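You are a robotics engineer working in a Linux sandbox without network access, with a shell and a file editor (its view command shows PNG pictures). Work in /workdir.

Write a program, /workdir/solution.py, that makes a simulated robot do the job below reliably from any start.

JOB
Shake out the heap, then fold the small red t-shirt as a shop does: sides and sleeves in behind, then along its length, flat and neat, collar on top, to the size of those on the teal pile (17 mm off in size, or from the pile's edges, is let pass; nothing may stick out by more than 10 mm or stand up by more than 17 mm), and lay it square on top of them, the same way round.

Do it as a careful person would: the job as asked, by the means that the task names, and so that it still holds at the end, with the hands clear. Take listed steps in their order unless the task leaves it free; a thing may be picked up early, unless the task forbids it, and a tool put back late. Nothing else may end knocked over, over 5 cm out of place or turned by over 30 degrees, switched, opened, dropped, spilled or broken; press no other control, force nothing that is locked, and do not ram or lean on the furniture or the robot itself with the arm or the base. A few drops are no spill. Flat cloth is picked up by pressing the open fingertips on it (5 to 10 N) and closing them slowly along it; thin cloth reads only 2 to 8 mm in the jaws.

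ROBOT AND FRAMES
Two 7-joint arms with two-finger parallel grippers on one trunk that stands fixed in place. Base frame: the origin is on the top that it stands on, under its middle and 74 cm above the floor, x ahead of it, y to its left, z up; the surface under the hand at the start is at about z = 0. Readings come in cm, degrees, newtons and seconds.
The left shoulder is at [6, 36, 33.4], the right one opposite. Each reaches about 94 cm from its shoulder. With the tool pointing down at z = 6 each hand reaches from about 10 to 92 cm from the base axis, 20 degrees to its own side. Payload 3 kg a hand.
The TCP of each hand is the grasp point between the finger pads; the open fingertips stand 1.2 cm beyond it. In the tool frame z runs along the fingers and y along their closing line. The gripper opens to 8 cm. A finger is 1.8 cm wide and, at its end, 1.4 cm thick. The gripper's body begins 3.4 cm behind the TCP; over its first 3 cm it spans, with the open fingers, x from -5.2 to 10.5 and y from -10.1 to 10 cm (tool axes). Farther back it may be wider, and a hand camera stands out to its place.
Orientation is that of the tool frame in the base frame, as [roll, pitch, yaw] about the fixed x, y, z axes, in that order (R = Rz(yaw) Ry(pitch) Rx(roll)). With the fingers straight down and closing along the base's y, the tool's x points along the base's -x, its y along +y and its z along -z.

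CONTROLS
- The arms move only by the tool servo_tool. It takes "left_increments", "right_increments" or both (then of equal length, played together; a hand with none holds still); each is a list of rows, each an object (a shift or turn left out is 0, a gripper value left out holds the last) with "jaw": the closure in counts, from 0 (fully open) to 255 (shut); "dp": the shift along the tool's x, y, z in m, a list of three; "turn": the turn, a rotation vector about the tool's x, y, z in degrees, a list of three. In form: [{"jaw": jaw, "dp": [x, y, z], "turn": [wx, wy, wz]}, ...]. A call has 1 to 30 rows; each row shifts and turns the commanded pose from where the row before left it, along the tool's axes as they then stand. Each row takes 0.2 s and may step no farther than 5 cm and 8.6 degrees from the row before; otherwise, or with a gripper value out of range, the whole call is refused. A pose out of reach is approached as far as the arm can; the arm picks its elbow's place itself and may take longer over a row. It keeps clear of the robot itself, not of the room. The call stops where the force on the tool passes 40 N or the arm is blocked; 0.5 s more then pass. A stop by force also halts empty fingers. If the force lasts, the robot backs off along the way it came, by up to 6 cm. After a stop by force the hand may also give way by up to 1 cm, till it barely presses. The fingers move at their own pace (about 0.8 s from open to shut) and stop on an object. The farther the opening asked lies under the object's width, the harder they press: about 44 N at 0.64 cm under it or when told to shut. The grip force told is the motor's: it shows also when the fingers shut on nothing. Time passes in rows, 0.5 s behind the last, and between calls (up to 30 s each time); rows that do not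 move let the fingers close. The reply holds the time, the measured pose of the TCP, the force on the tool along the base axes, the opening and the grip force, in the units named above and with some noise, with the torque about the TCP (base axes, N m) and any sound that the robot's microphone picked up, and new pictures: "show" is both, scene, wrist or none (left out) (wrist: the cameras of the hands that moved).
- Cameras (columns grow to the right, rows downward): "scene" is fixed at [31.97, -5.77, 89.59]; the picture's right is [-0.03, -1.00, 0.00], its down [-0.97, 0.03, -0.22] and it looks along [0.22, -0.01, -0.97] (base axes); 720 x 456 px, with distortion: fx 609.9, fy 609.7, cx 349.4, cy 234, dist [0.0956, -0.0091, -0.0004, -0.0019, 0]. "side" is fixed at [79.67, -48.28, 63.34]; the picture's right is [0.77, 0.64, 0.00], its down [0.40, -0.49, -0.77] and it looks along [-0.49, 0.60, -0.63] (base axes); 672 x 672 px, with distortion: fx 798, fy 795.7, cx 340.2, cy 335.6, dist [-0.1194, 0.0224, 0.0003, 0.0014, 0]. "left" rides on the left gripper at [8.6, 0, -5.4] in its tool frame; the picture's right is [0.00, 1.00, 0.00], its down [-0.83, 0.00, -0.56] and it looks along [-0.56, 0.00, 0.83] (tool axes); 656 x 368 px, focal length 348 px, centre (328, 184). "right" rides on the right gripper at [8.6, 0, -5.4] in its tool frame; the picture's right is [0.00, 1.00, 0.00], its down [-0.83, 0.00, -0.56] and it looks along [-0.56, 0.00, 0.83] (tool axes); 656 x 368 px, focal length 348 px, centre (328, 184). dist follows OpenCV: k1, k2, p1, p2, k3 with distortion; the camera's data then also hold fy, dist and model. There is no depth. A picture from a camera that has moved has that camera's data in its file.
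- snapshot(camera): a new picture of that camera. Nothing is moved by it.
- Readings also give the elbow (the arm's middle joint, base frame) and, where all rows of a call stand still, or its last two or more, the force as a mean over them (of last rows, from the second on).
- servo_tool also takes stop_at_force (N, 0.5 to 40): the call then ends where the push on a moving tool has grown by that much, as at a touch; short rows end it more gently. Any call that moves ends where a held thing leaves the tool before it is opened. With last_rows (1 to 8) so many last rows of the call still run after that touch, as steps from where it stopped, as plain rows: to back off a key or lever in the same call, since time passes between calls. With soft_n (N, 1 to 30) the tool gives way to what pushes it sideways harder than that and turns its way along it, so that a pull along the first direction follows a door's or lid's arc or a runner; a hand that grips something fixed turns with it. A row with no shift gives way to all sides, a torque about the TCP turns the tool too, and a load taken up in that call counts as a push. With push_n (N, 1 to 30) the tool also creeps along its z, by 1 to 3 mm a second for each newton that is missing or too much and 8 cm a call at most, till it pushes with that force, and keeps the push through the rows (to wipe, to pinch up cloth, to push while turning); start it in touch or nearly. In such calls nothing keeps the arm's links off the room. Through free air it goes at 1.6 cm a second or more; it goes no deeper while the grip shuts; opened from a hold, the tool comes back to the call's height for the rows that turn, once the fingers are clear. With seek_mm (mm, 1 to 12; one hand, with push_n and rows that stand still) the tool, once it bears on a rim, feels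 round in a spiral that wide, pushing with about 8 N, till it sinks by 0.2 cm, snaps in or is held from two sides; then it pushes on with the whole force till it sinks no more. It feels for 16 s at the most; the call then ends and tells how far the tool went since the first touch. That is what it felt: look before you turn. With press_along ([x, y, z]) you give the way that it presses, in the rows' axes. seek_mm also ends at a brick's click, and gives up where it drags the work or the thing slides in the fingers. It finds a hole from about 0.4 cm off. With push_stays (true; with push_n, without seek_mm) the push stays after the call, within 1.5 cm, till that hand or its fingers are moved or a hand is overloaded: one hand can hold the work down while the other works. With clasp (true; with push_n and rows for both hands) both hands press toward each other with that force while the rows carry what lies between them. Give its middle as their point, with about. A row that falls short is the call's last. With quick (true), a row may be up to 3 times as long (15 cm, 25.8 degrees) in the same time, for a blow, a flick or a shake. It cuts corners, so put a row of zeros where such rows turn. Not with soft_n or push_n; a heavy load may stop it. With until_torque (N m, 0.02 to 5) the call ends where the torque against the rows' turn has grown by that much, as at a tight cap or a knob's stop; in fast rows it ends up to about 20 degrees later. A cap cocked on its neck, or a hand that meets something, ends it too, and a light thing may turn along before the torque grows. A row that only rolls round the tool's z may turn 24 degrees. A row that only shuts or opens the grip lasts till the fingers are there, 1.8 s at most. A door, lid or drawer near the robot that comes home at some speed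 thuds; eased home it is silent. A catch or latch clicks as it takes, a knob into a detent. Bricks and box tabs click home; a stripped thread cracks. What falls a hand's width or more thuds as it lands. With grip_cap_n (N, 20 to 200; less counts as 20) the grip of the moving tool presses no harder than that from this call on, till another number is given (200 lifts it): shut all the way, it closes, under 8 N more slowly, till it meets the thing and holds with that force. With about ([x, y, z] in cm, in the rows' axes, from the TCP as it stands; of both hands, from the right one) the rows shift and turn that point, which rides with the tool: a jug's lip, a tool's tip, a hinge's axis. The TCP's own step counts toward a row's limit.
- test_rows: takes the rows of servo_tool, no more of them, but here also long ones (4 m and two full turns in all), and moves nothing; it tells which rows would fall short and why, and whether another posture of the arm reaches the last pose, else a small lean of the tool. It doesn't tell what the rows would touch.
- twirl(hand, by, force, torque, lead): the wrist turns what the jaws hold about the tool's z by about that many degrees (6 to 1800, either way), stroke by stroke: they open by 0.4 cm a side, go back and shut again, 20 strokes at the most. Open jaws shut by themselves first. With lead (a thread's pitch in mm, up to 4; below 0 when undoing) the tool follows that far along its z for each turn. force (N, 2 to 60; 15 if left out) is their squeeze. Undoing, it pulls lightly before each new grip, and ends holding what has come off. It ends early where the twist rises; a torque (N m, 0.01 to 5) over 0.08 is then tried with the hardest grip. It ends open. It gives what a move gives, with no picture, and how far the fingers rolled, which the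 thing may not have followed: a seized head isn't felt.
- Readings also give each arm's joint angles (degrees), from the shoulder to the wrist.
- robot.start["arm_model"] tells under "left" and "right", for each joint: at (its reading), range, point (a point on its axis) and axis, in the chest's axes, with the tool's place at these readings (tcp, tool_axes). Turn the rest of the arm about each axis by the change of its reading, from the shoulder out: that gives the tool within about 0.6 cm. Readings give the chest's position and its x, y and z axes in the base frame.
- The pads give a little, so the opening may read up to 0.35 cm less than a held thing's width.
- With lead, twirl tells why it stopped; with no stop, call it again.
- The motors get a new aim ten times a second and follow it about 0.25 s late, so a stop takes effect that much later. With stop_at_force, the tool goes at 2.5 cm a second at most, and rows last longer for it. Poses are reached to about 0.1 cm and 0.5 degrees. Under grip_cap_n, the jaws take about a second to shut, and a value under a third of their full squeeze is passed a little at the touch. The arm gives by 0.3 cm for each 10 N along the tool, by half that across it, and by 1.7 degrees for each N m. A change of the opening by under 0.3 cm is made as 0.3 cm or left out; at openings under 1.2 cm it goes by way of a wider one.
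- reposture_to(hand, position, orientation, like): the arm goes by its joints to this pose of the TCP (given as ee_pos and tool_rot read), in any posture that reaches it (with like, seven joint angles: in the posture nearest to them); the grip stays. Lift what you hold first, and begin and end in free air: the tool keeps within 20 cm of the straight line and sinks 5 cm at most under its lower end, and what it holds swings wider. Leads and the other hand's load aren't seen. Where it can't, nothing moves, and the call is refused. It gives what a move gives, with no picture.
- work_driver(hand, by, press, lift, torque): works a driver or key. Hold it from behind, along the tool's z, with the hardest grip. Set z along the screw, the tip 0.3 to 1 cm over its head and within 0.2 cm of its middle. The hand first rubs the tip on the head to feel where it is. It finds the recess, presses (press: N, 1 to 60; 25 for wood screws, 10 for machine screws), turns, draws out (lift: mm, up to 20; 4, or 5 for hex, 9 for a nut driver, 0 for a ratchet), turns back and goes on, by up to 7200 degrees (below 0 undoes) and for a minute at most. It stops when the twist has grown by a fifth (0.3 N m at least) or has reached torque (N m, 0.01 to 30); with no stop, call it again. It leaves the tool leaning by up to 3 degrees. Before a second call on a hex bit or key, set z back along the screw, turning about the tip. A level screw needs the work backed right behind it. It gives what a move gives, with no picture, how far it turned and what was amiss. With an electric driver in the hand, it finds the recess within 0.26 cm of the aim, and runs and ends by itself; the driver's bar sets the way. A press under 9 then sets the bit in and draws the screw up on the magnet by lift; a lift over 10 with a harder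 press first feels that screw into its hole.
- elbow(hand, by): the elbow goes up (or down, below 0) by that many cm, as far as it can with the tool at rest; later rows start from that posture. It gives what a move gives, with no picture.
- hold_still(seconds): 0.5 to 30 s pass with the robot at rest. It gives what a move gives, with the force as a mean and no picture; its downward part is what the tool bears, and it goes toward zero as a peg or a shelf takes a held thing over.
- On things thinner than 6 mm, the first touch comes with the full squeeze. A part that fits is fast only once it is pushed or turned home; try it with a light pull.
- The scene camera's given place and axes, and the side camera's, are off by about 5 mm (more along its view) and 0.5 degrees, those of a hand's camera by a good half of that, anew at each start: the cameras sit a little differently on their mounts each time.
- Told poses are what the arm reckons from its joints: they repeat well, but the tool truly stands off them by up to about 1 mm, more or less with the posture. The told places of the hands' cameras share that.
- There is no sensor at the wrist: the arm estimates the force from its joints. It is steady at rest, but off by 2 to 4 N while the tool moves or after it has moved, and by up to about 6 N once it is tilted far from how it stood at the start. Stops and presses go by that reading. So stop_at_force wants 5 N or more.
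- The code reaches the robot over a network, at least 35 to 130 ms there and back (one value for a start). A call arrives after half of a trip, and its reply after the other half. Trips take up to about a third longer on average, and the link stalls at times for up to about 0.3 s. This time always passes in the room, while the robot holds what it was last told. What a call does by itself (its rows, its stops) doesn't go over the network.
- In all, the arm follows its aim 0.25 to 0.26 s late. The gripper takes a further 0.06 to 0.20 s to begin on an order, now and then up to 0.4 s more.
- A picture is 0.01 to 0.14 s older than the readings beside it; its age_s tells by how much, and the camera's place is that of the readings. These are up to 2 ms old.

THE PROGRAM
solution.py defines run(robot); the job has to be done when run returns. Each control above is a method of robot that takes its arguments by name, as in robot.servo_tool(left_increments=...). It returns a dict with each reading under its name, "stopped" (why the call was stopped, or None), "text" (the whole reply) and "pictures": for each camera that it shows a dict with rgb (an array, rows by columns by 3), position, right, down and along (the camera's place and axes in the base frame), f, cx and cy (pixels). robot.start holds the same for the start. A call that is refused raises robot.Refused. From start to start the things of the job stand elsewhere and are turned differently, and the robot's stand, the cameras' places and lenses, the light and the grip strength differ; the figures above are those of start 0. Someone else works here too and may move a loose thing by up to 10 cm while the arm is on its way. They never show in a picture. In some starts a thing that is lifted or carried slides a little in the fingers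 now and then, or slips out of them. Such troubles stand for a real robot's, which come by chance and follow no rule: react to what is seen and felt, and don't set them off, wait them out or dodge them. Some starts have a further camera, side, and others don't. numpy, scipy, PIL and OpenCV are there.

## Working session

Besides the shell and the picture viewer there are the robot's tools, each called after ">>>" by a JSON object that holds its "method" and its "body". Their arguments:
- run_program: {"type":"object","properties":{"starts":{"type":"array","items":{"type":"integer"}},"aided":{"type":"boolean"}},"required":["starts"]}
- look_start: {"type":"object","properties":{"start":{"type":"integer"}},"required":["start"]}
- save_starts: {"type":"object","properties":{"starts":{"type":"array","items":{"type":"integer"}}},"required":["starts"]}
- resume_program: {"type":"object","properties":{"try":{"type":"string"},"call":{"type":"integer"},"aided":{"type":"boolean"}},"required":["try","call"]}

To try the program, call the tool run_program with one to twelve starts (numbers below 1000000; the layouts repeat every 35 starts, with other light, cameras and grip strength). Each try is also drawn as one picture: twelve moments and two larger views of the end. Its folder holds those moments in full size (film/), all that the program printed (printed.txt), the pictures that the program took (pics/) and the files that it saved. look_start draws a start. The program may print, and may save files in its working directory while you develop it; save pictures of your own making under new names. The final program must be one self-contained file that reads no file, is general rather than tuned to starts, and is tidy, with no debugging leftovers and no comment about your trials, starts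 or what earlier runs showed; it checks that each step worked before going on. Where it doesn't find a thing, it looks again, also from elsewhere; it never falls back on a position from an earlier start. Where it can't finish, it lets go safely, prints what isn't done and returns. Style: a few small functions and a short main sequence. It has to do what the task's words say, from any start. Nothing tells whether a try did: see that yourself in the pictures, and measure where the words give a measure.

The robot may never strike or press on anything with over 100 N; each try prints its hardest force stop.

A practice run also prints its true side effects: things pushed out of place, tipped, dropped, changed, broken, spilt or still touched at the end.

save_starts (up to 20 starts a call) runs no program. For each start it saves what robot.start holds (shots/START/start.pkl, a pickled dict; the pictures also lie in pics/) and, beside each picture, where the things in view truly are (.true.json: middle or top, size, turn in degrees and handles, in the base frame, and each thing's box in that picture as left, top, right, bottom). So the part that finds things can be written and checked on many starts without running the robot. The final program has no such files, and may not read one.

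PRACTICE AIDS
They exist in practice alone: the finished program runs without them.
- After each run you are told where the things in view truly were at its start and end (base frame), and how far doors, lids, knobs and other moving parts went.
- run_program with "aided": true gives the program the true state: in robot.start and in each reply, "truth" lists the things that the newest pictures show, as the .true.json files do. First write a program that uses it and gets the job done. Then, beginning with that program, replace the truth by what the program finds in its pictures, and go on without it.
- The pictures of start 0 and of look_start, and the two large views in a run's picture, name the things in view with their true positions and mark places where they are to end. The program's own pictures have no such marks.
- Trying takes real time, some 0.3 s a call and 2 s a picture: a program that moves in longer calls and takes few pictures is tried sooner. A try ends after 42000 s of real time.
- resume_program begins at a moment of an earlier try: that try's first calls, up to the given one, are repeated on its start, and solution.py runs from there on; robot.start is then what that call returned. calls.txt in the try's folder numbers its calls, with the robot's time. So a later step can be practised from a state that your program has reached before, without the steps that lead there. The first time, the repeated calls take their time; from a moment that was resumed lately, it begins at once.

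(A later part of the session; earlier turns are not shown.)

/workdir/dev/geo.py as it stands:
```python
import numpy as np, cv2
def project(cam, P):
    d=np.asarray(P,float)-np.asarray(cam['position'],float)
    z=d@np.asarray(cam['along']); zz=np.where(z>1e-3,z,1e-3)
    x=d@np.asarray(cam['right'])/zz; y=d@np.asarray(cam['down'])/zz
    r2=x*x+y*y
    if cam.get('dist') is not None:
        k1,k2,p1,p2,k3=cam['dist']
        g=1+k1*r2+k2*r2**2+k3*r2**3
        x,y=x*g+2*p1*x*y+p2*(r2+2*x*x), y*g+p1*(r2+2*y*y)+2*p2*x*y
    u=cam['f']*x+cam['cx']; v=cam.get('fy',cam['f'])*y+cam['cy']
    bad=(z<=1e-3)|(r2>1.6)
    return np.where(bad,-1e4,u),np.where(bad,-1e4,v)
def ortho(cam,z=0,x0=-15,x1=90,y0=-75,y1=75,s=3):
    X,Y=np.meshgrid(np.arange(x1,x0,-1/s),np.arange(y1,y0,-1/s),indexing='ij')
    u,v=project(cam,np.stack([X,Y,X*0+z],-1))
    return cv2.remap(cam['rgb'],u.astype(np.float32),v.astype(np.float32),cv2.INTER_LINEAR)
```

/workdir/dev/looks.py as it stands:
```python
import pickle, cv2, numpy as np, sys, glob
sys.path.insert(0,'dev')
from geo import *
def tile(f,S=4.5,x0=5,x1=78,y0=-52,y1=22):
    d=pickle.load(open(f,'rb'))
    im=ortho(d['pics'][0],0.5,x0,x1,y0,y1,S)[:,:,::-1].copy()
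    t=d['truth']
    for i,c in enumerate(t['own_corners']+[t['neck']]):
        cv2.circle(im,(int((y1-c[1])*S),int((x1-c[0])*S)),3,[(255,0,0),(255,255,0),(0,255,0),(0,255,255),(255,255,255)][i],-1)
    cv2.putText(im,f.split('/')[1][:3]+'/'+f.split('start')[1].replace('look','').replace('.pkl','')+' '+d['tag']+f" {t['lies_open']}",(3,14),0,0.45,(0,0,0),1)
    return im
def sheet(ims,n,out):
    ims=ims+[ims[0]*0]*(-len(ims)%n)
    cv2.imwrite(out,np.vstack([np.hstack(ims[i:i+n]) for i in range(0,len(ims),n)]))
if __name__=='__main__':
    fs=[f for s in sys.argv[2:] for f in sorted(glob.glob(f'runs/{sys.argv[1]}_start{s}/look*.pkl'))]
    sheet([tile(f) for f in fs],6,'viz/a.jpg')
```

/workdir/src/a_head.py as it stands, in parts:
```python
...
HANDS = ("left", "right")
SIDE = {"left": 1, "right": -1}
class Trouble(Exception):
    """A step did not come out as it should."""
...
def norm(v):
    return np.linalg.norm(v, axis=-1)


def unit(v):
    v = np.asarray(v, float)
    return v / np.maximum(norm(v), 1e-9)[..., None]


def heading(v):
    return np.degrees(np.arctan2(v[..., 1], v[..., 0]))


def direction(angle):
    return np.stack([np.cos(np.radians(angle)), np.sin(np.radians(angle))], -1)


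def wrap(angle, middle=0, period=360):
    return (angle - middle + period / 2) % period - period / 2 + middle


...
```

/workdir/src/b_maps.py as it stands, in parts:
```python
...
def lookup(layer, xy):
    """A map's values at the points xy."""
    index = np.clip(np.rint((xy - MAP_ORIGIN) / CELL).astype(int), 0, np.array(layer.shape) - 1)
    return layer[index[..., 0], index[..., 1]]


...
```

```bash
cd /workdir; cat > src/c_arms.py <<'E'


# ---------------------------------------------------------------- the arms: reach and clearance
# A pose is [x, y, z, yaw, lean] of the fingertips. With no lean the fingers point down, close across
# the yaw and have their camera behind them; a lean tilts them toward the yaw.
# A path maps each hand to an array of poses; further leading axes hold alternatives.

TIP = 1.2
SHOULDER = {hand: np.array([6.0, 36.0 * SIDE[hand], 33.4]) for hand in HANDS}
UPPER_ARM, FOREARM, WRIST_OFFSET, HAND_LENGTH = 32.7, 39.3, 8.8, 21.9
BALL_RADII = np.array([8.5, 8, 8, 7, 6.5, 7, 6.5, 5.5, 4.5, 4.5, 4, 4.5])
COLUMNS = np.array([[6.0, 36.0, 10.0], [6.0, -36.0, 10.0], [0.0, 0.0, 6.0]])  # x, y, radius
BODY = np.array([[x, y, -4.6] for x, y in ((-5.2, 0), (10.5, 0), (-3, 10), (3, 10), (-3, -10), (3, -10),
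                                           (0, 5), (0, -5), (8, 5), (8, -5), (5, 0))])


def poses(xy, z, yaw, lean=0.0):
    return np.stack(np.broadcast_arrays(xy[..., 0], xy[..., 1], z, yaw, lean), -1).astype(float)


HOME = {hand: poses(np.array([42.0, 22.0 * SIDE[hand]]), 44, -90 * SIDE[hand]) for hand in HANDS}
PARKED = {hand: poses(np.array([36.0, 50.0 * SIDE[hand]]), 44, -45 * SIDE[hand]) for hand in HANDS}


def tool_axes(pose):
    """The tool's x, y and z axes as the rows of a matrix."""
    (cos_yaw, sin_yaw), (cos, sin) = (np.moveaxis(direction(pose[..., i]), -1, 0) for i in (3, 4))
    rows = [[-cos * cos_yaw, -cos * sin_yaw, -sin], [-sin_yaw, cos_yaw, 0 * cos], [sin * cos_yaw, sin * sin_yaw, -cos]]
    return np.stack([np.stack(row, -1) for row in rows], -2)


def middle_yaw(hand, xy):
    """The yaw at which the last joint stands in the middle of its range."""
    return heading(xy - SHOULDER[hand][:2]) - 45 * SIDE[hand]


def wrist_of(hand, pose):
    along = tool_axes(pose)[..., 2, :]
    top = pose[..., :3] - HAND_LENGTH * along
    back = SHOULDER[hand] + (0, 0, 15) - top
    return top + WRIST_OFFSET * unit(back - (back * along).sum(-1, keepdims=True) * along), top


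def reach_margin(hand, pose):
    span = norm(wrist_of(hand, pose)[0] - SHOULDER[hand])
    twist = np.abs(pose[..., 3] - middle_yaw(hand, pose[..., :2]))
    return np.minimum(np.minimum(70.5 - span, span - 22), (155 - twist) / 5)


def leaned(hand, pose, most=18):
    """The poses with the least change of lean that brings them well into reach."""
    best, merit = pose, np.minimum(reach_margin(hand, pose), 2)
    for lean in np.arange(-30, most + 1, 6):
        other = np.concatenate([pose[..., :4], np.full(pose.shape[:-1] + (1,), lean)], -1)
        other_merit = np.minimum(reach_margin(hand, other), 2) - 0.06 * np.abs(lean - pose[..., 4])
        best, merit = np.where((other_merit > merit)[..., None], other, best), np.maximum(merit, other_merit)
    return best


def balls(hand, pose):
    """Middles of the balls that stand for an arm, from the shoulder to the hand."""
    wrist, top = wrist_of(hand, pose)
    out = wrist - SHOULDER[hand]
    span = np.clip(norm(out), 10, UPPER_ARM + FOREARM - 0.1)[..., None]
    ahead = (span ** 2 + UPPER_ARM ** 2 - FOREARM ** 2) / (2 * span)
    up = unit((0, 0, 1) - unit(out)[..., 2:] * unit(out))
    elbow = SHOULDER[hand] + ahead * unit(out) + np.sqrt(np.maximum(UPPER_ARM ** 2 - ahead ** 2, 0)) * up
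    arm = [SHOULDER[hand] + k * (elbow - SHOULDER[hand]) for k in (0.1, 0.55)]
    arm += [elbow + k * (wrist - elbow) for k in (0, 0.35, 0.7, 1)] + [top]
    hand_balls = np.array([[0, 0, -13], [0, 6, -8], [0, -6, -8], [7, 0, -7], [0, 0, -6]]) @ tool_axes(pose)
    return np.concatenate([np.stack(arm, -2), pose[..., None, :3] + hand_balls], -2)


def margin(path, room):
    """By how much a path stays in reach and clear of the robot, the table and the pile."""
    path = dict(PARKED, **path)
    middles = {hand: balls(hand, path[hand]) for hand in HANDS}
    gaps = norm(middles["left"][..., None, :] - middles["right"][..., None, :, :]) - BALL_RADII - BALL_RADII[:, None]
    least = gaps.min((-1, -2))
    for hand, pose in path.items():
        columns = norm(middles[hand][..., 5:, None, :2] - COLUMNS[:, :2]) - COLUMNS[:, 2] - BALL_RADII[5:, None]
        body = pose[..., None, :3] + BODY @ tool_axes(pose)
        over_pile = np.maximum(-lookup(room.pile_depth, body[..., :2]), 3 * (body[..., 2] - room.pile_top - 0.5))
        for other in (reach_margin(hand, pose), columns.min((-1, -2)) + 1, over_pile.min(-1), 3 * body[..., 2].min(-1)):
            least = np.minimum(least, other)
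    return least.min(-1)


def two_hands(middle, z, half, turn):
    """Both hands facing each other; at no turn the left one is to the left of the middle."""
    across = np.asarray(half)[..., None] * direction(turn + 90)
    lean = np.clip(3.5 * (11 - half), 0, 14)
    return {hand: leaned(hand, poses(middle + SIDE[hand] * across, z, turn - 90 * SIDE[hand], lean)) for hand in HANDS}


def joined(*stations):
    """A path through stations, each of which maps the hands to one pose."""
    return {hand: np.stack(np.broadcast_arrays(*(station[hand] for station in stations)), -2) for hand in stations[0]}


# ---------------------------------------------------------------- the arms: moving

class Rig:
    """The robot with its latest readings."""

    def __init__(self, robot):
        self.robot, self.now = robot, robot.start

    def pose(self, hand):
        axes = Rotation.from_euler("xyz", self.now[hand + "_tool_rot"], degrees=True).as_matrix().T
        tip = self.now[hand + "_ee_pos"] + TIP * axes[2]
        yaw = wrap(heading(axes[1]) - 90, middle_yaw(hand, tip[:2]))
        return poses(tip, tip[2], yaw, np.degrees(np.arctan2(axes[2, :2] @ direction(yaw), -axes[2, 2])))

    def shifted(self, hands, by=(0, 0, 0)):
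        return {hand: self.pose(hand) + np.r_[by, 0, 0] for hand in hands}

    def holds(self, hands):
        return all(self.now[hand + "_finger_gap"] > 0.08 for hand in hands)

    def rows(self, hand, steps, gaps):
        place = np.array(self.now[hand + "_ee_pos"])
        turn = Rotation.from_euler("xyz", self.now[hand + "_tool_rot"], degrees=True)
        rows = []
        for index, pose in enumerate(steps):
            axes = tool_axes(pose)
            next_place, next_turn = pose[:3] - TIP * axes[2], Rotation.from_matrix(axes.T)
            rows.append({"dp": (turn.inv().apply(next_place - place) / 100).tolist(),
                         "turn": (turn.inv() * next_turn).as_rotvec(degrees=True).tolist()})
            if index in gaps:
                rows[-1]["jaw"] = int(round(255 * (1 - gaps[index] / 8)))
            place, turn = next_place, next_turn
        return rows

    def play(self, steps, gaps=(), **options):
        """One call with a row for each pose; gaps maps row numbers to openings of the jaws."""
        self.now = self.robot.servo_tool(**{hand + "_increments": self.rows(hand, steps[hand], gaps) for hand in steps},
                                         **options)

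    def go(self, *legs, step=4.6, gap=None, **options):
        """Move through stations and paths, all hands in step, and check that they got there."""
        path = {hand: np.vstack([self.pose(hand)] + [leg[hand] for leg in legs]) for hand in legs[0]}
        moves = np.diff(np.stack(list(path.values())), axis=1)
        turning = norm(moves[..., 3:]) / 7.2
        rows = np.maximum((norm(moves[..., :3]) + 0.15 * turning) / step, turning).max(0)
        ends = np.r_[0, np.cumsum(np.ceil(rows + 1e-6))]
        for first in np.arange(0, ends[-1], 30):
            at = np.arange(first + 1, min(first + 30, ends[-1]) + 1)
            steps = {hand: np.stack([np.interp(at, ends, column) for column in path[hand].T], -1) for hand in path}
            self.play(steps, () if gap is None or first else {0: gap}, **options)
            if self.now["stopped"] and "stop_at_force" in options:
                return
            if self.now["stopped"] or any(norm(self.pose(hand)[:3] - steps[hand][-1, :3]) > 2 for hand in path):
                raise Trouble("a move was cut short: %s" % (self.now["stopped"] or "out of reach"))

    def picture(self, hand):
        picture = self.robot.snapshot(camera=hand)["pictures"][hand]
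        return {key: np.asarray(picture[key]) for key in ("rgb", "position", "right", "down", "along", "f", "cx", "cy")}
E
cat > dev/devlog.py <<'E'


# ---- dev
import pickle, time
LOG = open('log.txt', 'w')
def log(*a): print(*a, file=LOG, flush=True)
np.set_printoptions(precision=2, suppress=True, linewidth=200)
class Spy:
    def __init__(s, robot): s.r = robot; s.start = robot.start; s.n = 0; s.truth = robot.start.get('truth'); s.Refused = robot.Refused
    def __getattr__(s, name):
        def call(**kw):
            t = time.time(); r = getattr(s.r, name)(**kw); s.n += 1
            if 'truth' in r and r['truth']: s.truth = r['truth']
            if 'clock' in r:
                g = Rig(s); g.now = r
                log(f"#{s.n} real {time.time()-t:.0f} clk {r['clock']}", *[f"{h[0]} {g.pose(h).round(1).tolist()} F{r[h+'_force']} g{r[h+'_finger_gap']}" for h in HANDS],
                    str(r['stopped'])[:80], [k for k in kw if 'incr' not in k], len(kw.get('left_increments') or kw.get('right_increments') or []))
                s.last = r
            return r
        return call
def save(name, **kw): pickle.dump(kw, open(name + '.pkl', 'wb'))
E
cat > dev/exp.py <<'E'
def run(robot):
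    robot = Spy(robot); g = Rig(robot); views = []
    for lean in (0, -23, -45):
        g.go({h: poses(np.array([42, SIDE[h] * 20]), 47, 0, lean) for h in HANDS})
        views += [g.picture(h) for h in HANDS]
    g.go(HOME)
    T = []
    for c in ('left', 'right', 'scene'):
        robot.snapshot(camera=c); T += [x for x in robot.truth + robot.start['truth'] if 'teal' in x['name'] or 'tray' in x['name']]
    top = max(T, key=lambda x: x['centre'][2]); c = np.array(top['centre'][:2])
    g.go({'right': PARKED['right']})
    yaw = wrap(top['yaw'] + 45, middle_yaw('left', c) - 90, 90)
    for y in (yaw, yaw + 180):
        p = poses(c - 10 * direction(y), 40, y, -5)
        log('margin', reach_margin('left', p))
        try: g.go({'left': p})
        except Trouble as e: log(e)
        views.append(g.picture('left'))
    save('survey', views=views, truth=T, start=robot.start['truth'])
E
cat src/a_head.py src/b_maps.py src/c_arms.py dev/devlog.py dev/exp.py > solution.py; python -c "import solution"; rm -f log.txt
```

```text
(no output)
```

>>> {"method": "run_program", "body": {"starts": [2,4,6,7,8,9,11,12,14,15,17,20], "aided": true}}

```text
start 2: the program ran to its end; ended at 19 s after 18 calls; force stops 0; side effects: none; picture: runs/008_start2/film.png
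truly, at the start (base frame, cm): small red t-shirt middle [53.0, -3.0, 3.1], its own corners (two of the hem, then the upper outer ends) [[56.1, -1.7, 0.8], [53.5, -1.1, 0.1], [46.7, 5.3, 0.1], [56.3, -12.8, 0.2]], the middle of its top edge [48.7, -5.0, 0.2], 22% lying open; folded teal t-shirt middle [54.5, 29.7, 3.6], turned 87.0 degrees; folded teal t-shirt middle [53.3, 29.2, 1.5], turned 84.0 degrees; t-shirt tray middle [53.9, 29.3, 0.5], turned 86.0 degrees
truly, at the end (base frame, cm): small red t-shirt middle [53.0, -3.0, 3.1], its own corners (two of the hem, then the upper outer ends) [[56.1, -1.7, 0.8], [53.5, -1.1, 0.1], [46.7, 5.3, 0.1], [56.3, -12.8, 0.2]], the middle of its top edge [48.7, -5.0, 0.2], 22% lying open; folded teal t-shirt middle [54.5, 29.7, 3.6], turned 87.0 degrees; folded teal t-shirt middle [53.3, 29.2, 1.5], turned 84.0 degrees; t-shirt tray middle [53.9, 29.3, 0.5], turned 86.0 degrees

start 4: the program crashed; ended at 10 s after 13 calls; force stops 0; side effects: none; picture: runs/008_start4/film.png
truly, at the start (base frame, cm): small red t-shirt middle [49.7, 8.1, 3.1], its own corners (two of the hem, then the upper outer ends) [[50.2, 11.5, 0.8], [48.4, 9.5, 0.1], [39.4, 7.0, 0.1], [59.8, 5.9, 0.2]], the middle of its top edge [49.2, 3.4, 0.2], 21% lying open
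truly, at the end (base frame, cm): small red t-shirt middle [49.7, 8.1, 3.1], its own corners (two of the hem, then the upper outer ends) [[50.2, 11.5, 0.8], [48.4, 9.5, 0.1], [39.4, 7.0, 0.1], [59.8, 5.9, 0.2]], the middle of its top edge [49.2, 3.4, 0.2], 21% lying open
Traceback (most recent call last):
  File "solution.py", line 373, in run
    top = max(T, key=lambda x: x['centre'][2]); c = np.array(top['centre'][:2])
ValueError: max() iterable argument is empty

start 6: the program ran to its end; ended at 20 s after 18 calls; force stops 0; side effects: none; picture: runs/008_start6/film.png
truly, at the start (base frame, cm): small red t-shirt middle [58.3, -13.8, 3.1], its own corners (two of the hem, then the upper outer ends) [[61.6, -12.9, 0.8], [59.0, -12.0, 0.1], [53.0, -4.9, 0.1], [60.4, -24.0, 0.2]], the middle of its top edge [53.8, -15.3, 0.2], 21% lying open; folded teal t-shirt middle [57.7, 18.8, 3.6], turned 84.0 degrees; folded teal t-shirt middle [56.4, 18.3, 1.5], turned 81.0 degrees; t-shirt tray middle [57.2, 18.4, 0.5], turned 82.0 degrees
truly, at the end (base frame, cm): small red t-shirt middle [58.3, -13.8, 3.1], its own corners (two of the hem, then the upper outer ends) [[61.6, -12.9, 0.8], [59.0, -12.0, 0.1], [53.0, -4.9, 0.1], [60.4, -24.0, 0.2]], the middle of its top edge [53.8, -15.3, 0.2], 21% lying open; folded teal t-shirt middle [57.7, 18.8, 3.6], turned 84.0 degrees; folded teal t-shirt middle [56.4, 18.3, 1.5], turned 81.0 degrees; t-shirt tray middle [57.2, 18.4, 0.5], turned 82.0 degrees

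start 7: the program ran to its end; ended at 20 s after 18 calls; force stops 0; side effects: none; picture: runs/008_start7/film.png
truly, at the start (base frame, cm): small red t-shirt middle [52.5, -2.3, 3.1], its own corners (two of the hem, then the upper outer ends) [[55.9, -2.0, 0.8], [53.6, -0.7, 0.1], [49.2, 7.6, 0.1], [52.4, -12.6, 0.2]], the middle of its top edge [47.8, -2.8, 0.2], 22% lying open; folded teal t-shirt middle [53.8, 30.9, 3.6], turned 89.0 degrees; folded teal t-shirt middle [52.6, 30.2, 1.5], turned 86.0 degrees; t-shirt tray middle [53.3, 30.4, 0.5], turned 87.0 degrees
truly, at the end (base frame, cm): small red t-shirt middle [52.5, -2.3, 3.1], its own corners (two of the hem, then the upper outer ends) [[55.9, -2.0, 0.8], [53.6, -0.7, 0.1], [49.2, 7.6, 0.1], [52.4, -12.6, 0.2]], the middle of its top edge [47.8, -2.8, 0.2], 22% lying open; folded teal t-shirt middle [53.8, 30.9, 3.6], turned 89.0 degrees; folded teal t-shirt middle [52.6, 30.2, 1.5], turned 86.0 degrees; t-shirt tray middle [53.3, 30.4, 0.5], turned 87.0 degrees

start 8: the program ran to its end; ended at 20 s after 18 calls; force stops 0; side effects: none; picture: runs/008_start8/film.png
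truly, at the start (base frame, cm): small red t-shirt middle [46.0, -3.9, 3.1], its own corners (two of the hem, then the upper outer ends) [[49.3, -3.6, 0.8], [47.0, -2.3, 0.1], [42.3, 5.8, 0.1], [46.2, -14.3, 0.2]], the middle of its top edge [41.3, -4.6, 0.2], 21% lying open; folded teal t-shirt middle [53.3, 27.8, 3.6], turned 88.0 degrees; folded teal t-shirt middle [52.0, 26.9, 1.5], turned 85.0 degrees; t-shirt tray middle [52.8, 27.4, 0.5], turned 87.0 degrees
truly, at the end (base frame, cm): small red t-shirt middle [46.0, -3.9, 3.1], its own corners (two of the hem, then the upper outer ends) [[49.3, -3.6, 0.8], [47.0, -2.3, 0.1], [42.3, 5.8, 0.1], [46.2, -14.3, 0.2]], the middle of its top edge [41.3, -4.6, 0.2], 21% lying open; folded teal t-shirt middle [53.3, 27.8, 3.6], turned 88.0 degrees; folded teal t-shirt middle [52.0, 26.9, 1.5], turned 85.0 degrees; t-shirt tray middle [52.8, 27.4, 0.5], turned 87.0 degrees

start 9: the program ran to its end; ended at 20 s after 18 calls; force stops 0; side effects: none; picture: runs/008_start9/film.png
truly, at the start (base frame, cm): small red t-shirt middle [49.1, -13.0, 3.1], its own corners (two of the hem, then the upper outer ends) [[52.3, -13.9, 0.8], [50.6, -11.9, 0.1], [49.3, -2.6, 0.1], [45.5, -22.7, 0.2]], the middle of its top edge [44.5, -11.9, 0.2], 21% lying open; folded teal t-shirt middle [54.0, 29.9, 3.6], turned 87.0 degrees; folded teal t-shirt middle [52.7, 29.0, 1.5], turned 84.0 degrees; t-shirt tray middle [53.5, 29.5, 0.5], turned 86.0 degrees
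truly, at the end (base frame, cm): small red t-shirt middle [49.1, -13.0, 3.1], its own corners (two of the hem, then the upper outer ends) [[52.3, -13.9, 0.8], [50.6, -11.9, 0.1], [49.3, -2.6, 0.1], [45.5, -22.7, 0.2]], the middle of its top edge [44.5, -11.9, 0.2], 21% lying open; folded teal t-shirt middle [54.0, 29.9, 3.6], turned 87.0 degrees; folded teal t-shirt middle [52.7, 29.0, 1.5], turned 84.0 degrees; t-shirt tray middle [53.5, 29.5, 0.5], turned 86.0 degrees

start 11: the program ran to its end; ended at 20 s after 18 calls; force stops 0; side effects: none; picture: runs/008_start11/film.png
truly, at the start (base frame, cm): small red t-shirt middle [53.8, -6.5, 3.1], its own corners (two of the hem, then the upper outer ends) [[57.0, -5.3, 0.8], [54.4, -4.7, 0.1], [47.8, 1.9, 0.1], [56.8, -16.4, 0.2]], the middle of its top edge [49.5, -8.4, 0.2], 21% lying open; folded teal t-shirt middle [57.7, 28.2, 3.6], turned 86.0 degrees; folded teal t-shirt middle [56.5, 27.8, 1.5], turned 84.0 degrees; t-shirt tray middle [57.2, 27.8, 0.5], turned 85.0 degrees
truly, at the end (base frame, cm): small red t-shirt middle [53.8, -6.5, 3.1], its own corners (two of the hem, then the upper outer ends) [[57.0, -5.3, 0.8], [54.4, -4.7, 0.1], [47.8, 1.9, 0.1], [56.8, -16.4, 0.2]], the middle of its top edge [49.5, -8.4, 0.2], 21% lying open; folded teal t-shirt middle [57.7, 28.2, 3.6], turned 86.0 degrees; folded teal t-shirt middle [56.5, 27.8, 1.5], turned 84.0 degrees; t-shirt tray middle [57.2, 27.8, 0.5], turned 85.0 degrees

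start 12: the program ran to its end; ended at 21 s after 18 calls; force stops 0; side effects: none; picture: runs/008_start12/film.png
truly, at the start (base frame, cm): small red t-shirt middle [56.6, 4.5, 3.1], its own corners (two of the hem, then the upper outer ends) [[59.8, 5.3, 0.8], [57.3, 6.3, 0.1], [51.6, 13.7, 0.1], [58.2, -5.7, 0.2]], the middle of its top edge [52.0, 3.3, 0.2], 21% lying open; folded teal t-shirt middle [50.5, 39.4, 3.6], turned 108.0 degrees; folded teal t-shirt middle [49.5, 38.1, 1.5], turned 105.0 degrees; t-shirt tray middle [50.1, 38.8, 0.5], turned 106.0 degrees
truly, at the end (base frame, cm): small red t-shirt middle [56.6, 4.5, 3.1], its own corners (two of the hem, then the upper outer ends) [[59.8, 5.3, 0.8], [57.3, 6.3, 0.1], [51.6, 13.7, 0.1], [58.2, -5.7, 0.2]], the middle of its top edge [52.0, 3.3, 0.2], 21% lying open; folded teal t-shirt middle [50.5, 39.4, 3.6], turned 108.0 degrees; folded teal t-shirt middle [49.5, 38.1, 1.5], turned 105.0 degrees; t-shirt tray middle [50.1, 38.8, 0.5], turned 106.0 degrees

start 14: the program ran to its end; ended at 20 s after 18 calls; force stops 0; side effects: none; picture: runs/008_start14/film.png
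truly, at the start (base frame, cm): small red t-shirt middle [50.7, -10.9, 3.1], its own corners (two of the hem, then the upper outer ends) [[54.0, -11.9, 0.8], [52.3, -9.8, 0.1], [51.3, -0.5, 0.1], [46.8, -20.5, 0.2]], the middle of its top edge [46.2, -9.6, 0.2], 21% lying open; folded teal t-shirt middle [58.3, 24.2, 3.6], turned 67.0 degrees; folded teal t-shirt middle [57.4, 24.7, 1.5], turned 64.0 degrees; t-shirt tray middle [57.6, 24.0, 0.5], turned 66.0 degrees
truly, at the end (base frame, cm): small red t-shirt middle [50.7, -10.9, 3.1], its own corners (two of the hem, then the upper outer ends) [[54.0, -11.9, 0.8], [52.3, -9.8, 0.1], [51.3, -0.5, 0.1], [46.8, -20.5, 0.2]], the middle of its top edge [46.2, -9.6, 0.2], 21% lying open; folded teal t-shirt middle [58.3, 24.2, 3.6], turned 67.0 degrees; folded teal t-shirt middle [57.4, 24.7, 1.5], turned 64.0 degrees; t-shirt tray middle [57.6, 24.0, 0.5], turned 66.0 degrees

start 15: the program ran to its end; ended at 19 s after 18 calls; force stops 0; side effects: none; picture: runs/008_start15/film.png
truly, at the start (base frame, cm): small red t-shirt middle [47.1, 1.6, 3.1], its own corners (two of the hem, then the upper outer ends) [[49.6, 3.9, 0.8], [46.9, 3.5, 0.1], [38.3, 7.1, 0.1], [53.6, -6.5, 0.2]], the middle of its top edge [43.7, -1.8, 0.2], 22% lying open; folded teal t-shirt middle [47.5, 37.5, 3.6], turned 90.0 degrees; folded teal t-shirt middle [46.5, 37.5, 1.5], turned 87.0 degrees; t-shirt tray middle [46.9, 37.1, 0.5], turned 89.0 degrees
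truly, at the end (base frame, cm): small red t-shirt middle [47.1, 1.6, 3.1], its own corners (two of the hem, then the upper outer ends) [[49.6, 3.9, 0.8], [46.9, 3.5, 0.1], [38.3, 7.1, 0.1], [53.6, -6.5, 0.2]], the middle of its top edge [43.7, -1.8, 0.2], 22% lying open; folded teal t-shirt middle [47.5, 37.5, 3.6], turned 90.0 degrees; folded teal t-shirt middle [46.5, 37.5, 1.5], turned 87.0 degrees; t-shirt tray middle [46.9, 37.1, 0.5], turned 89.0 degrees

start 17: the program ran to its end; ended at 21 s after 18 calls; force stops 0; side effects: none; picture: runs/008_start17/film.png
truly, at the start (base frame, cm): small red t-shirt middle [55.4, -19.3, 3.1], its own corners (two of the hem, then the upper outer ends) [[58.8, -19.2, 0.8], [56.5, -17.8, 0.1], [52.3, -9.4, 0.1], [55.1, -29.7, 0.2]], the middle of its top edge [50.7, -19.7, 0.2], 21% lying open; folded teal t-shirt middle [60.3, 29.3, 3.6], turned 65.0 degrees; folded teal t-shirt middle [59.4, 29.4, 1.5], turned 63.0 degrees; t-shirt tray middle [59.7, 29.1, 0.5], turned 64.0 degrees
truly, at the end (base frame, cm): small red t-shirt middle [55.4, -19.3, 3.1], its own corners (two of the hem, then the upper outer ends) [[58.8, -19.2, 0.8], [56.5, -17.8, 0.1], [52.3, -9.4, 0.1], [55.1, -29.7, 0.2]], the middle of its top edge [50.7, -19.7, 0.2], 21% lying open; folded teal t-shirt middle [60.3, 29.3, 3.6], turned 65.0 degrees; folded teal t-shirt middle [59.4, 29.4, 1.5], turned 63.0 degrees; t-shirt tray middle [59.7, 29.1, 0.5], turned 64.0 degrees

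start 20: the program ran to its end; ended at 21 s after 18 calls; force stops 0; side effects: none; picture: runs/008_start20/film.png
truly, at the start (base frame, cm): small red t-shirt middle [47.5, -5.2, 3.1], its own corners (two of the hem, then the upper outer ends) [[50.8, -6.0, 0.8], [49.1, -4.0, 0.1], [47.6, 5.3, 0.1], [44.1, -14.9, 0.2]], the middle of its top edge [42.9, -4.1, 0.2], 21% lying open; folded teal t-shirt middle [53.1, 28.4, 3.6], turned 64.0 degrees; folded teal t-shirt middle [52.2, 28.8, 1.5], turned 62.0 degrees; t-shirt tray middle [52.5, 28.2, 0.5], turned 63.0 degrees
truly, at the end (base frame, cm): small red t-shirt middle [47.5, -5.2, 3.1], its own corners (two of the hem, then the upper outer ends) [[50.8, -6.0, 0.8], [49.1, -4.0, 0.1], [47.6, 5.3, 0.1], [44.1, -14.9, 0.2]], the middle of its top edge [42.9, -4.1, 0.2], 21% lying open; folded teal t-shirt middle [53.1, 28.4, 3.6], turned 64.0 degrees; folded teal t-shirt middle [52.2, 28.8, 1.5], turned 62.0 degrees; t-shirt tray middle [52.5, 28.2, 0.5], turned 63.0 degrees
```

```bash
cd /workdir; python - <<'E'
s=open('dev/exp.py').read()
s=s.replace("views = []","views = []; T = []").replace("        views += [g.picture(h) for h in HANDS]\n","        for h in HANDS:\n            views.append(g.picture(h)); T += [x for x in robot.truth if 'teal' in x['name'] or 'tray' in x['name']]\n").replace("    T = []\n    for c","    for c")
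open('dev/exp.py','w').write(s)
E
cat src/a_head.py src/b_maps.py src/c_arms.py dev/devlog.py dev/exp.py > solution.py; cut -c1-260 runs/008_start2/log.txt
```

```text
#1 real 1 clk 2.0 l [42.0, 20.1, 47.0, -0.0, 0.2] F[2.2, 1.3, -1.3] g8.01 r [41.9, -20.0, 47.0, -0.0, 0.2] F[1.3, 0.3, 0.5] g8.01 None [] 7
#4 real 1 clk 3.7 l [42.0, 19.9, 47.0, -0.1, -23.0] F[1.3, 1.1, -1.0] g8.01 r [42.1, -20.0, 47.0, 0.1, -23.3] F[-1.6, -0.2, 0.8] g8.01 None [] 4
#7 real 1 clk 5.2 l [42.0, 20.0, 47.0, 0.1, -45.2] F[2.3, 1.8, -1.5] g8.01 r [42.0, -20.0, 47.0, 0.1, -44.7] F[-1.1, 0.4, 2.2] g8.01 None [] 4
#10 real 2 clk 9.0 l [42.0, 22.0, 44.0, -90.1, 0.1] F[0.6, 0.6, 0.9] g8.01 r [41.9, -22.0, 44.0, 89.8, 0.2] F[-0.7, -0.9, -0.2] g8.01 None [] 15
#14 real 2 clk 11.3 l [42.0, 22.0, 44.0, -90.0, 0.1] F[0.6, 1.4, 1.1] g8.01 r [36.0, -50.0, 44.0, 45.1, 0.2] F[-0.7, 2.3, 1.2] g8.01 None [] 7
margin 12.319831075876682
#15 real 1 clk 13.3 l [61.9, 36.4, 40.1, -138.3, -5.0] F[2.1, 1.8, 1.8] g8.01 r [36.1, -50.0, 44.0, 45.2, -0.1] F[0.0, 0.8, 1.3] g8.01 None [] 7
margin 10.089231790324991
#17 real 4 clk 19.2 l [47.1, 22.9, 39.9, 42.4, -4.6] F[0.0, 0.5, -1.7] g8.01 r [36.1, -49.9, 44.0, 45.2, -0.1] F[-0.1, 0.8, 1.4] g8.01 None [] 26
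```

>>> {"method": "run_program", "body": {"starts": [4,21,22,23,24,25,26,28,29,30,31,32], "aided": true}}

```text
start 4: the program crashed; ended at 10 s after 13 calls; force stops 0; side effects: none; picture: runs/009_start4/film.png
truly, at the start (base frame, cm): small red t-shirt middle [49.7, 8.1, 3.1], its own corners (two of the hem, then the upper outer ends) [[50.2, 11.5, 0.8], [48.4, 9.5, 0.1], [39.4, 7.0, 0.1], [59.8, 5.9, 0.2]], the middle of its top edge [49.2, 3.4, 0.2], 21% lying open
truly, at the end (base frame, cm): small red t-shirt middle [49.7, 8.1, 3.1], its own corners (two of the hem, then the upper outer ends) [[50.2, 11.5, 0.8], [48.4, 9.5, 0.1], [39.4, 7.0, 0.1], [59.8, 5.9, 0.2]], the middle of its top edge [49.2, 3.4, 0.2], 21% lying open
Traceback (most recent call last):
  File "solution.py", line 373, in run
    top = max(T, key=lambda x: x['centre'][2]); c = np.array(top['centre'][:2])
ValueError: max() iterable argument is empty

start 21: the program ran to its end; ended at 19 s after 18 calls; force stops 0; side effects: none; picture: runs/009_start21/film.png
truly, at the start (base frame, cm): small red t-shirt middle [51.0, -16.7, 3.1], its own corners (two of the hem, then the upper outer ends) [[54.3, -16.2, 0.8], [52.0, -15.0, 0.1], [46.9, -7.1, 0.1], [51.7, -27.0, 0.2]], the middle of its top edge [46.4, -17.5, 0.2], 21% lying open; folded teal t-shirt middle [53.2, 28.4, 3.6], turned 98.0 degrees; folded teal t-shirt middle [52.1, 27.6, 1.5], turned 96.0 degrees; t-shirt tray middle [52.7, 27.8, 0.5], turned 97.0 degrees
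truly, at the end (base frame, cm): small red t-shirt middle [51.0, -16.7, 3.1], its own corners (two of the hem, then the upper outer ends) [[54.3, -16.2, 0.8], [52.0, -15.0, 0.1], [46.9, -7.1, 0.1], [51.7, -27.0, 0.2]], the middle of its top edge [46.4, -17.5, 0.2], 21% lying open; folded teal t-shirt middle [53.2, 28.4, 3.6], turned 98.0 degrees; folded teal t-shirt middle [52.1, 27.6, 1.5], turned 96.0 degrees; t-shirt tray middle [52.7, 27.8, 0.5], turned 97.0 degrees

start 22: the program ran to its end; ended at 19 s after 18 calls; force stops 0; side effects: none; picture: runs/009_start22/film.png
truly, at the start (base frame, cm): small red t-shirt middle [54.4, -5.0, 3.1], its own corners (two of the hem, then the upper outer ends) [[57.5, -3.7, 0.8], [54.9, -3.1, 0.1], [48.2, 3.4, 0.1], [57.5, -14.9, 0.2]], the middle of its top edge [50.0, -6.9, 0.2], 21% lying open; folded teal t-shirt middle [54.2, 29.6, 3.6], turned 89.0 degrees; folded teal t-shirt middle [52.9, 29.0, 1.5], turned 86.0 degrees; t-shirt tray middle [53.7, 29.1, 0.5], turned 87.0 degrees
truly, at the end (base frame, cm): small red t-shirt middle [54.4, -5.0, 3.1], its own corners (two of the hem, then the upper outer ends) [[57.5, -3.7, 0.8], [54.9, -3.1, 0.1], [48.2, 3.4, 0.1], [57.5, -14.9, 0.2]], the middle of its top edge [50.0, -6.9, 0.2], 21% lying open; folded teal t-shirt middle [54.2, 29.6, 3.6], turned 89.0 degrees; folded teal t-shirt middle [52.9, 29.0, 1.5], turned 86.0 degrees; t-shirt tray middle [53.7, 29.1, 0.5], turned 87.0 degrees

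start 23: the program ran to its end; ended at 22 s after 18 calls; force stops 0; side effects: none; picture: runs/009_start23/film.png
truly, at the start (base frame, cm): small red t-shirt middle [54.0, -7.5, 3.1], its own corners (two of the hem, then the upper outer ends) [[57.4, -8.0, 0.8], [55.4, -6.2, 0.1], [52.7, 2.8, 0.1], [51.9, -17.7, 0.2]], the middle of its top edge [49.3, -7.1, 0.2], 21% lying open; folded teal t-shirt middle [57.4, 32.4, 3.6], turned 97.0 degrees; folded teal t-shirt middle [56.3, 31.6, 1.5], turned 95.0 degrees; t-shirt tray middle [56.9, 31.9, 0.5], turned 96.0 degrees
truly, at the end (base frame, cm): small red t-shirt middle [54.0, -7.5, 3.1], its own corners (two of the hem, then the upper outer ends) [[57.4, -8.0, 0.8], [55.4, -6.2, 0.1], [52.7, 2.8, 0.1], [51.9, -17.7, 0.2]], the middle of its top edge [49.3, -7.1, 0.2], 21% lying open; folded teal t-shirt middle [57.4, 32.4, 3.6], turned 97.0 degrees; folded teal t-shirt middle [56.3, 31.6, 1.5], turned 95.0 degrees; t-shirt tray middle [56.9, 31.9, 0.5], turned 96.0 degrees

start 24: the program ran to its end; ended at 23 s after 18 calls; force stops 0; side effects: none; picture: runs/009_start24/film.png
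truly, at the start (base frame, cm): small red t-shirt middle [59.2, -15.9, 3.1], its own corners (two of the hem, then the upper outer ends) [[62.5, -16.0, 0.8], [60.4, -14.4, 0.1], [56.8, -5.7, 0.1], [58.1, -26.2, 0.2]], the middle of its top edge [54.4, -15.9, 0.2], 22% lying open; folded teal t-shirt middle [60.7, 20.6, 3.6], turned 97.0 degrees; folded teal t-shirt middle [59.6, 19.8, 1.5], turned 95.0 degrees; t-shirt tray middle [60.3, 20.1, 0.5], turned 96.0 degrees
truly, at the end (base frame, cm): small red t-shirt middle [59.2, -15.9, 3.1], its own corners (two of the hem, then the upper outer ends) [[62.5, -16.0, 0.8], [60.4, -14.4, 0.1], [56.8, -5.7, 0.1], [58.1, -26.2, 0.2]], the middle of its top edge [54.4, -15.9, 0.2], 22% lying open; folded teal t-shirt middle [60.7, 20.6, 3.6], turned 97.0 degrees; folded teal t-shirt middle [59.6, 19.8, 1.5], turned 95.0 degrees; t-shirt tray middle [60.3, 20.1, 0.5], turned 96.0 degrees

start 25: the program ran to its end; ended at 20 s after 18 calls; force stops 0; side effects: none; picture: runs/009_start25/film.png
truly, at the start (base frame, cm): small red t-shirt middle [50.2, -15.0, 3.1], its own corners (two of the hem, then the upper outer ends) [[53.5, -14.7, 0.8], [51.2, -13.4, 0.1], [46.5, -5.3, 0.1], [50.5, -25.4, 0.2]], the middle of its top edge [45.5, -15.7, 0.2], 22% lying open; folded teal t-shirt middle [55.8, 34.7, 3.6], turned 86.0 degrees; folded teal t-shirt middle [54.5, 34.0, 1.5], turned 83.0 degrees; t-shirt tray middle [55.2, 34.3, 0.5], turned 84.0 degrees
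truly, at the end (base frame, cm): small red t-shirt middle [50.2, -15.0, 3.1], its own corners (two of the hem, then the upper outer ends) [[53.5, -14.7, 0.8], [51.2, -13.4, 0.1], [46.5, -5.3, 0.1], [50.5, -25.4, 0.2]], the middle of its top edge [45.5, -15.7, 0.2], 22% lying open; folded teal t-shirt middle [55.8, 34.7, 3.6], turned 86.0 degrees; folded teal t-shirt middle [54.5, 34.0, 1.5], turned 83.0 degrees; t-shirt tray middle [55.2, 34.3, 0.5], turned 84.0 degrees

start 26: the program ran to its end; ended at 19 s after 18 calls; force stops 0; side effects: none; picture: runs/009_start26/film.png
truly, at the start (base frame, cm): small red t-shirt middle [55.9, -14.2, 3.1], its own corners (two of the hem, then the upper outer ends) [[59.2, -14.2, 0.8], [57.1, -12.7, 0.1], [53.4, -4.1, 0.1], [54.9, -24.5, 0.2]], the middle of its top edge [51.1, -14.3, 0.2], 21% lying open; folded teal t-shirt middle [57.7, 21.9, 3.6], turned 105.0 degrees; folded teal t-shirt middle [56.9, 21.3, 1.5], turned 103.0 degrees; t-shirt tray middle [57.3, 21.3, 0.5], turned 104.0 degrees
truly, at the end (base frame, cm): small red t-shirt middle [55.9, -14.2, 3.1], its own corners (two of the hem, then the upper outer ends) [[59.2, -14.2, 0.8], [57.1, -12.7, 0.1], [53.4, -4.1, 0.1], [54.9, -24.5, 0.2]], the middle of its top edge [51.1, -14.3, 0.2], 21% lying open; folded teal t-shirt middle [57.7, 21.9, 3.6], turned 105.0 degrees; folded teal t-shirt middle [56.9, 21.3, 1.5], turned 103.0 degrees; t-shirt tray middle [57.3, 21.3, 0.5], turned 104.0 degrees

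start 28: the program ran to its end; ended at 21 s after 18 calls; force stops 0; side effects: none; picture: runs/009_start28/film.png
truly, at the start (base frame, cm): small red t-shirt middle [59.1, -11.7, 3.1], its own corners (two of the hem, then the upper outer ends) [[61.4, -9.2, 0.8], [58.8, -9.8, 0.1], [49.9, -6.7, 0.1], [66.1, -19.3, 0.2]], the middle of its top edge [56.0, -15.2, 0.2], 21% lying open; folded teal t-shirt middle [49.7, 34.3, 3.6], turned 93.0 degrees; folded teal t-shirt middle [48.6, 34.5, 1.5], turned 90.0 degrees; t-shirt tray middle [49.2, 33.8, 0.5], turned 91.0 degrees
truly, at the end (base frame, cm): small red t-shirt middle [59.1, -11.7, 3.1], its own corners (two of the hem, then the upper outer ends) [[61.4, -9.2, 0.8], [58.8, -9.8, 0.1], [49.9, -6.7, 0.1], [66.1, -19.3, 0.2]], the middle of its top edge [56.0, -15.2, 0.2], 21% lying open; folded teal t-shirt middle [49.7, 34.3, 3.6], turned 93.0 degrees; folded teal t-shirt middle [48.6, 34.5, 1.5], turned 90.0 degrees; t-shirt tray middle [49.2, 33.8, 0.5], turned 91.0 degrees

start 29: the program ran to its end; ended at 19 s after 18 calls; force stops 0; side effects: none; picture: runs/009_start29/film.png
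truly, at the start (base frame, cm): small red t-shirt middle [52.5, 1.4, 3.1], its own corners (two of the hem, then the upper outer ends) [[55.8, 2.3, 0.8], [53.2, 3.2, 0.1], [47.3, 10.4, 0.1], [54.6, -8.8, 0.2]], the middle of its top edge [48.0, -0.1, 0.2], 22% lying open; folded teal t-shirt middle [45.9, 43.0, 3.6], turned 108.0 degrees; folded teal t-shirt middle [45.0, 41.7, 1.5], turned 106.0 degrees; t-shirt tray middle [45.5, 42.4, 0.5], turned 107.0 degrees
truly, at the end (base frame, cm): small red t-shirt middle [52.5, 1.4, 3.1], its own corners (two of the hem, then the upper outer ends) [[55.8, 2.3, 0.8], [53.2, 3.2, 0.1], [47.3, 10.4, 0.1], [54.6, -8.8, 0.2]], the middle of its top edge [48.0, -0.1, 0.2], 22% lying open; folded teal t-shirt middle [45.9, 43.0, 3.6], turned 108.0 degrees; folded teal t-shirt middle [45.0, 41.7, 1.5], turned 106.0 degrees; t-shirt tray middle [45.5, 42.4, 0.5], turned 107.0 degrees

start 30: the program ran to its end; ended at 22 s after 18 calls; force stops 0; side effects: none; picture: runs/009_start30/film.png
truly, at the start (base frame, cm): small red t-shirt middle [51.5, -25.8, 3.1], its own corners (two of the hem, then the upper outer ends) [[54.9, -25.4, 0.8], [52.6, -24.2, 0.1], [47.8, -16.1, 0.1], [52.0, -36.2, 0.2]], the middle of its top edge [46.9, -26.5, 0.2], 21% lying open; folded teal t-shirt middle [57.3, 13.9, 3.6], turned 95.0 degrees; folded teal t-shirt middle [56.1, 12.9, 1.5], turned 93.0 degrees; t-shirt tray middle [56.8, 13.4, 0.5], turned 94.0 degrees
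truly, at the end (base frame, cm): small red t-shirt middle [51.5, -25.8, 3.1], its own corners (two of the hem, then the upper outer ends) [[54.9, -25.4, 0.8], [52.6, -24.2, 0.1], [47.8, -16.1, 0.1], [52.0, -36.2, 0.2]], the middle of its top edge [46.9, -26.5, 0.2], 21% lying open; folded teal t-shirt middle [57.3, 13.9, 3.6], turned 95.0 degrees; folded teal t-shirt middle [56.1, 12.9, 1.5], turned 93.0 degrees; t-shirt tray middle [56.8, 13.4, 0.5], turned 94.0 degrees

start 31: the program ran to its end; ended at 21 s after 18 calls; force stops 0; side effects: none; picture: runs/009_start31/film.png
truly, at the start (base frame, cm): small red t-shirt middle [53.8, -4.4, 3.1], its own corners (two of the hem, then the upper outer ends) [[57.1, -3.8, 0.8], [54.7, -2.7, 0.1], [49.4, 5.0, 0.1], [54.9, -14.7, 0.2]], the middle of its top edge [49.2, -5.4, 0.2], 22% lying open; folded teal t-shirt middle [50.7, 43.3, 3.6], turned 75.0 degrees; folded teal t-shirt middle [49.7, 43.4, 1.5], turned 72.0 degrees; t-shirt tray middle [50.1, 43.0, 0.5], turned 73.0 degrees
truly, at the end (base frame, cm): small red t-shirt middle [53.8, -4.4, 3.1], its own corners (two of the hem, then the upper outer ends) [[57.1, -3.8, 0.8], [54.7, -2.7, 0.1], [49.4, 5.0, 0.1], [54.9, -14.7, 0.2]], the middle of its top edge [49.2, -5.4, 0.2], 22% lying open; folded teal t-shirt middle [50.7, 43.3, 3.6], turned 75.0 degrees; folded teal t-shirt middle [49.7, 43.4, 1.5], turned 72.0 degrees; t-shirt tray middle [50.1, 43.0, 0.5], turned 73.0 degrees

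start 32: the program ran to its end; ended at 20 s after 18 calls; force stops 0; side effects: none; picture: runs/009_start32/film.png
truly, at the start (base frame, cm): small red t-shirt middle [46.8, -8.4, 3.1], its own corners (two of the hem, then the upper outer ends) [[49.9, -7.3, 0.8], [47.4, -6.6, 0.1], [40.8, 0.1, 0.1], [49.6, -18.4, 0.2]], the middle of its top edge [42.4, -10.2, 0.2], 21% lying open; folded teal t-shirt middle [50.4, 35.0, 3.6], turned 105.0 degrees; folded teal t-shirt middle [49.4, 33.8, 1.5], turned 102.0 degrees; t-shirt tray middle [50.0, 34.4, 0.5], turned 104.0 degrees
truly, at the end (base frame, cm): small red t-shirt middle [46.8, -8.4, 3.1], its own corners (two of the hem, then the upper outer ends) [[49.9, -7.3, 0.8], [47.4, -6.6, 0.1], [40.8, 0.1, 0.1], [49.6, -18.4, 0.2]], the middle of its top edge [42.4, -10.2, 0.2], 21% lying open; folded teal t-shirt middle [50.4, 35.0, 3.6], turned 105.0 degrees; folded teal t-shirt middle [49.4, 33.8, 1.5], turned 102.0 degrees; t-shirt tray middle [50.0, 34.4, 0.5], turned 104.0 degrees
```

```bash
cd /workdir; ls runs/009_start4/pics | head -30; python - <<'E'
import cv2,glob,sys
sys.path.insert(0,'dev')
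from looks import sheet
fs=sorted(glob.glob('runs/009_start4/pics/*.png'))
ims=[cv2.resize(cv2.imread(f),(440,247)) for f in fs]
sheet(ims,4,'viz/a.jpg')
E
```

```text
000_left.json
000_left.png
000_right.json
000_right.png
000_scene.json
000_scene.png
000_side.json
000_side.png
002_left.json
002_left.png
003_right.json
003_right.png
005_left.json
005_left.png
006_right.json
006_right.png
009_left.json
009_left.png
010_right.json
010_right.png
012_left.json
012_left.png
013_right.json
013_right.png
014_scene.json
014_scene.png
```

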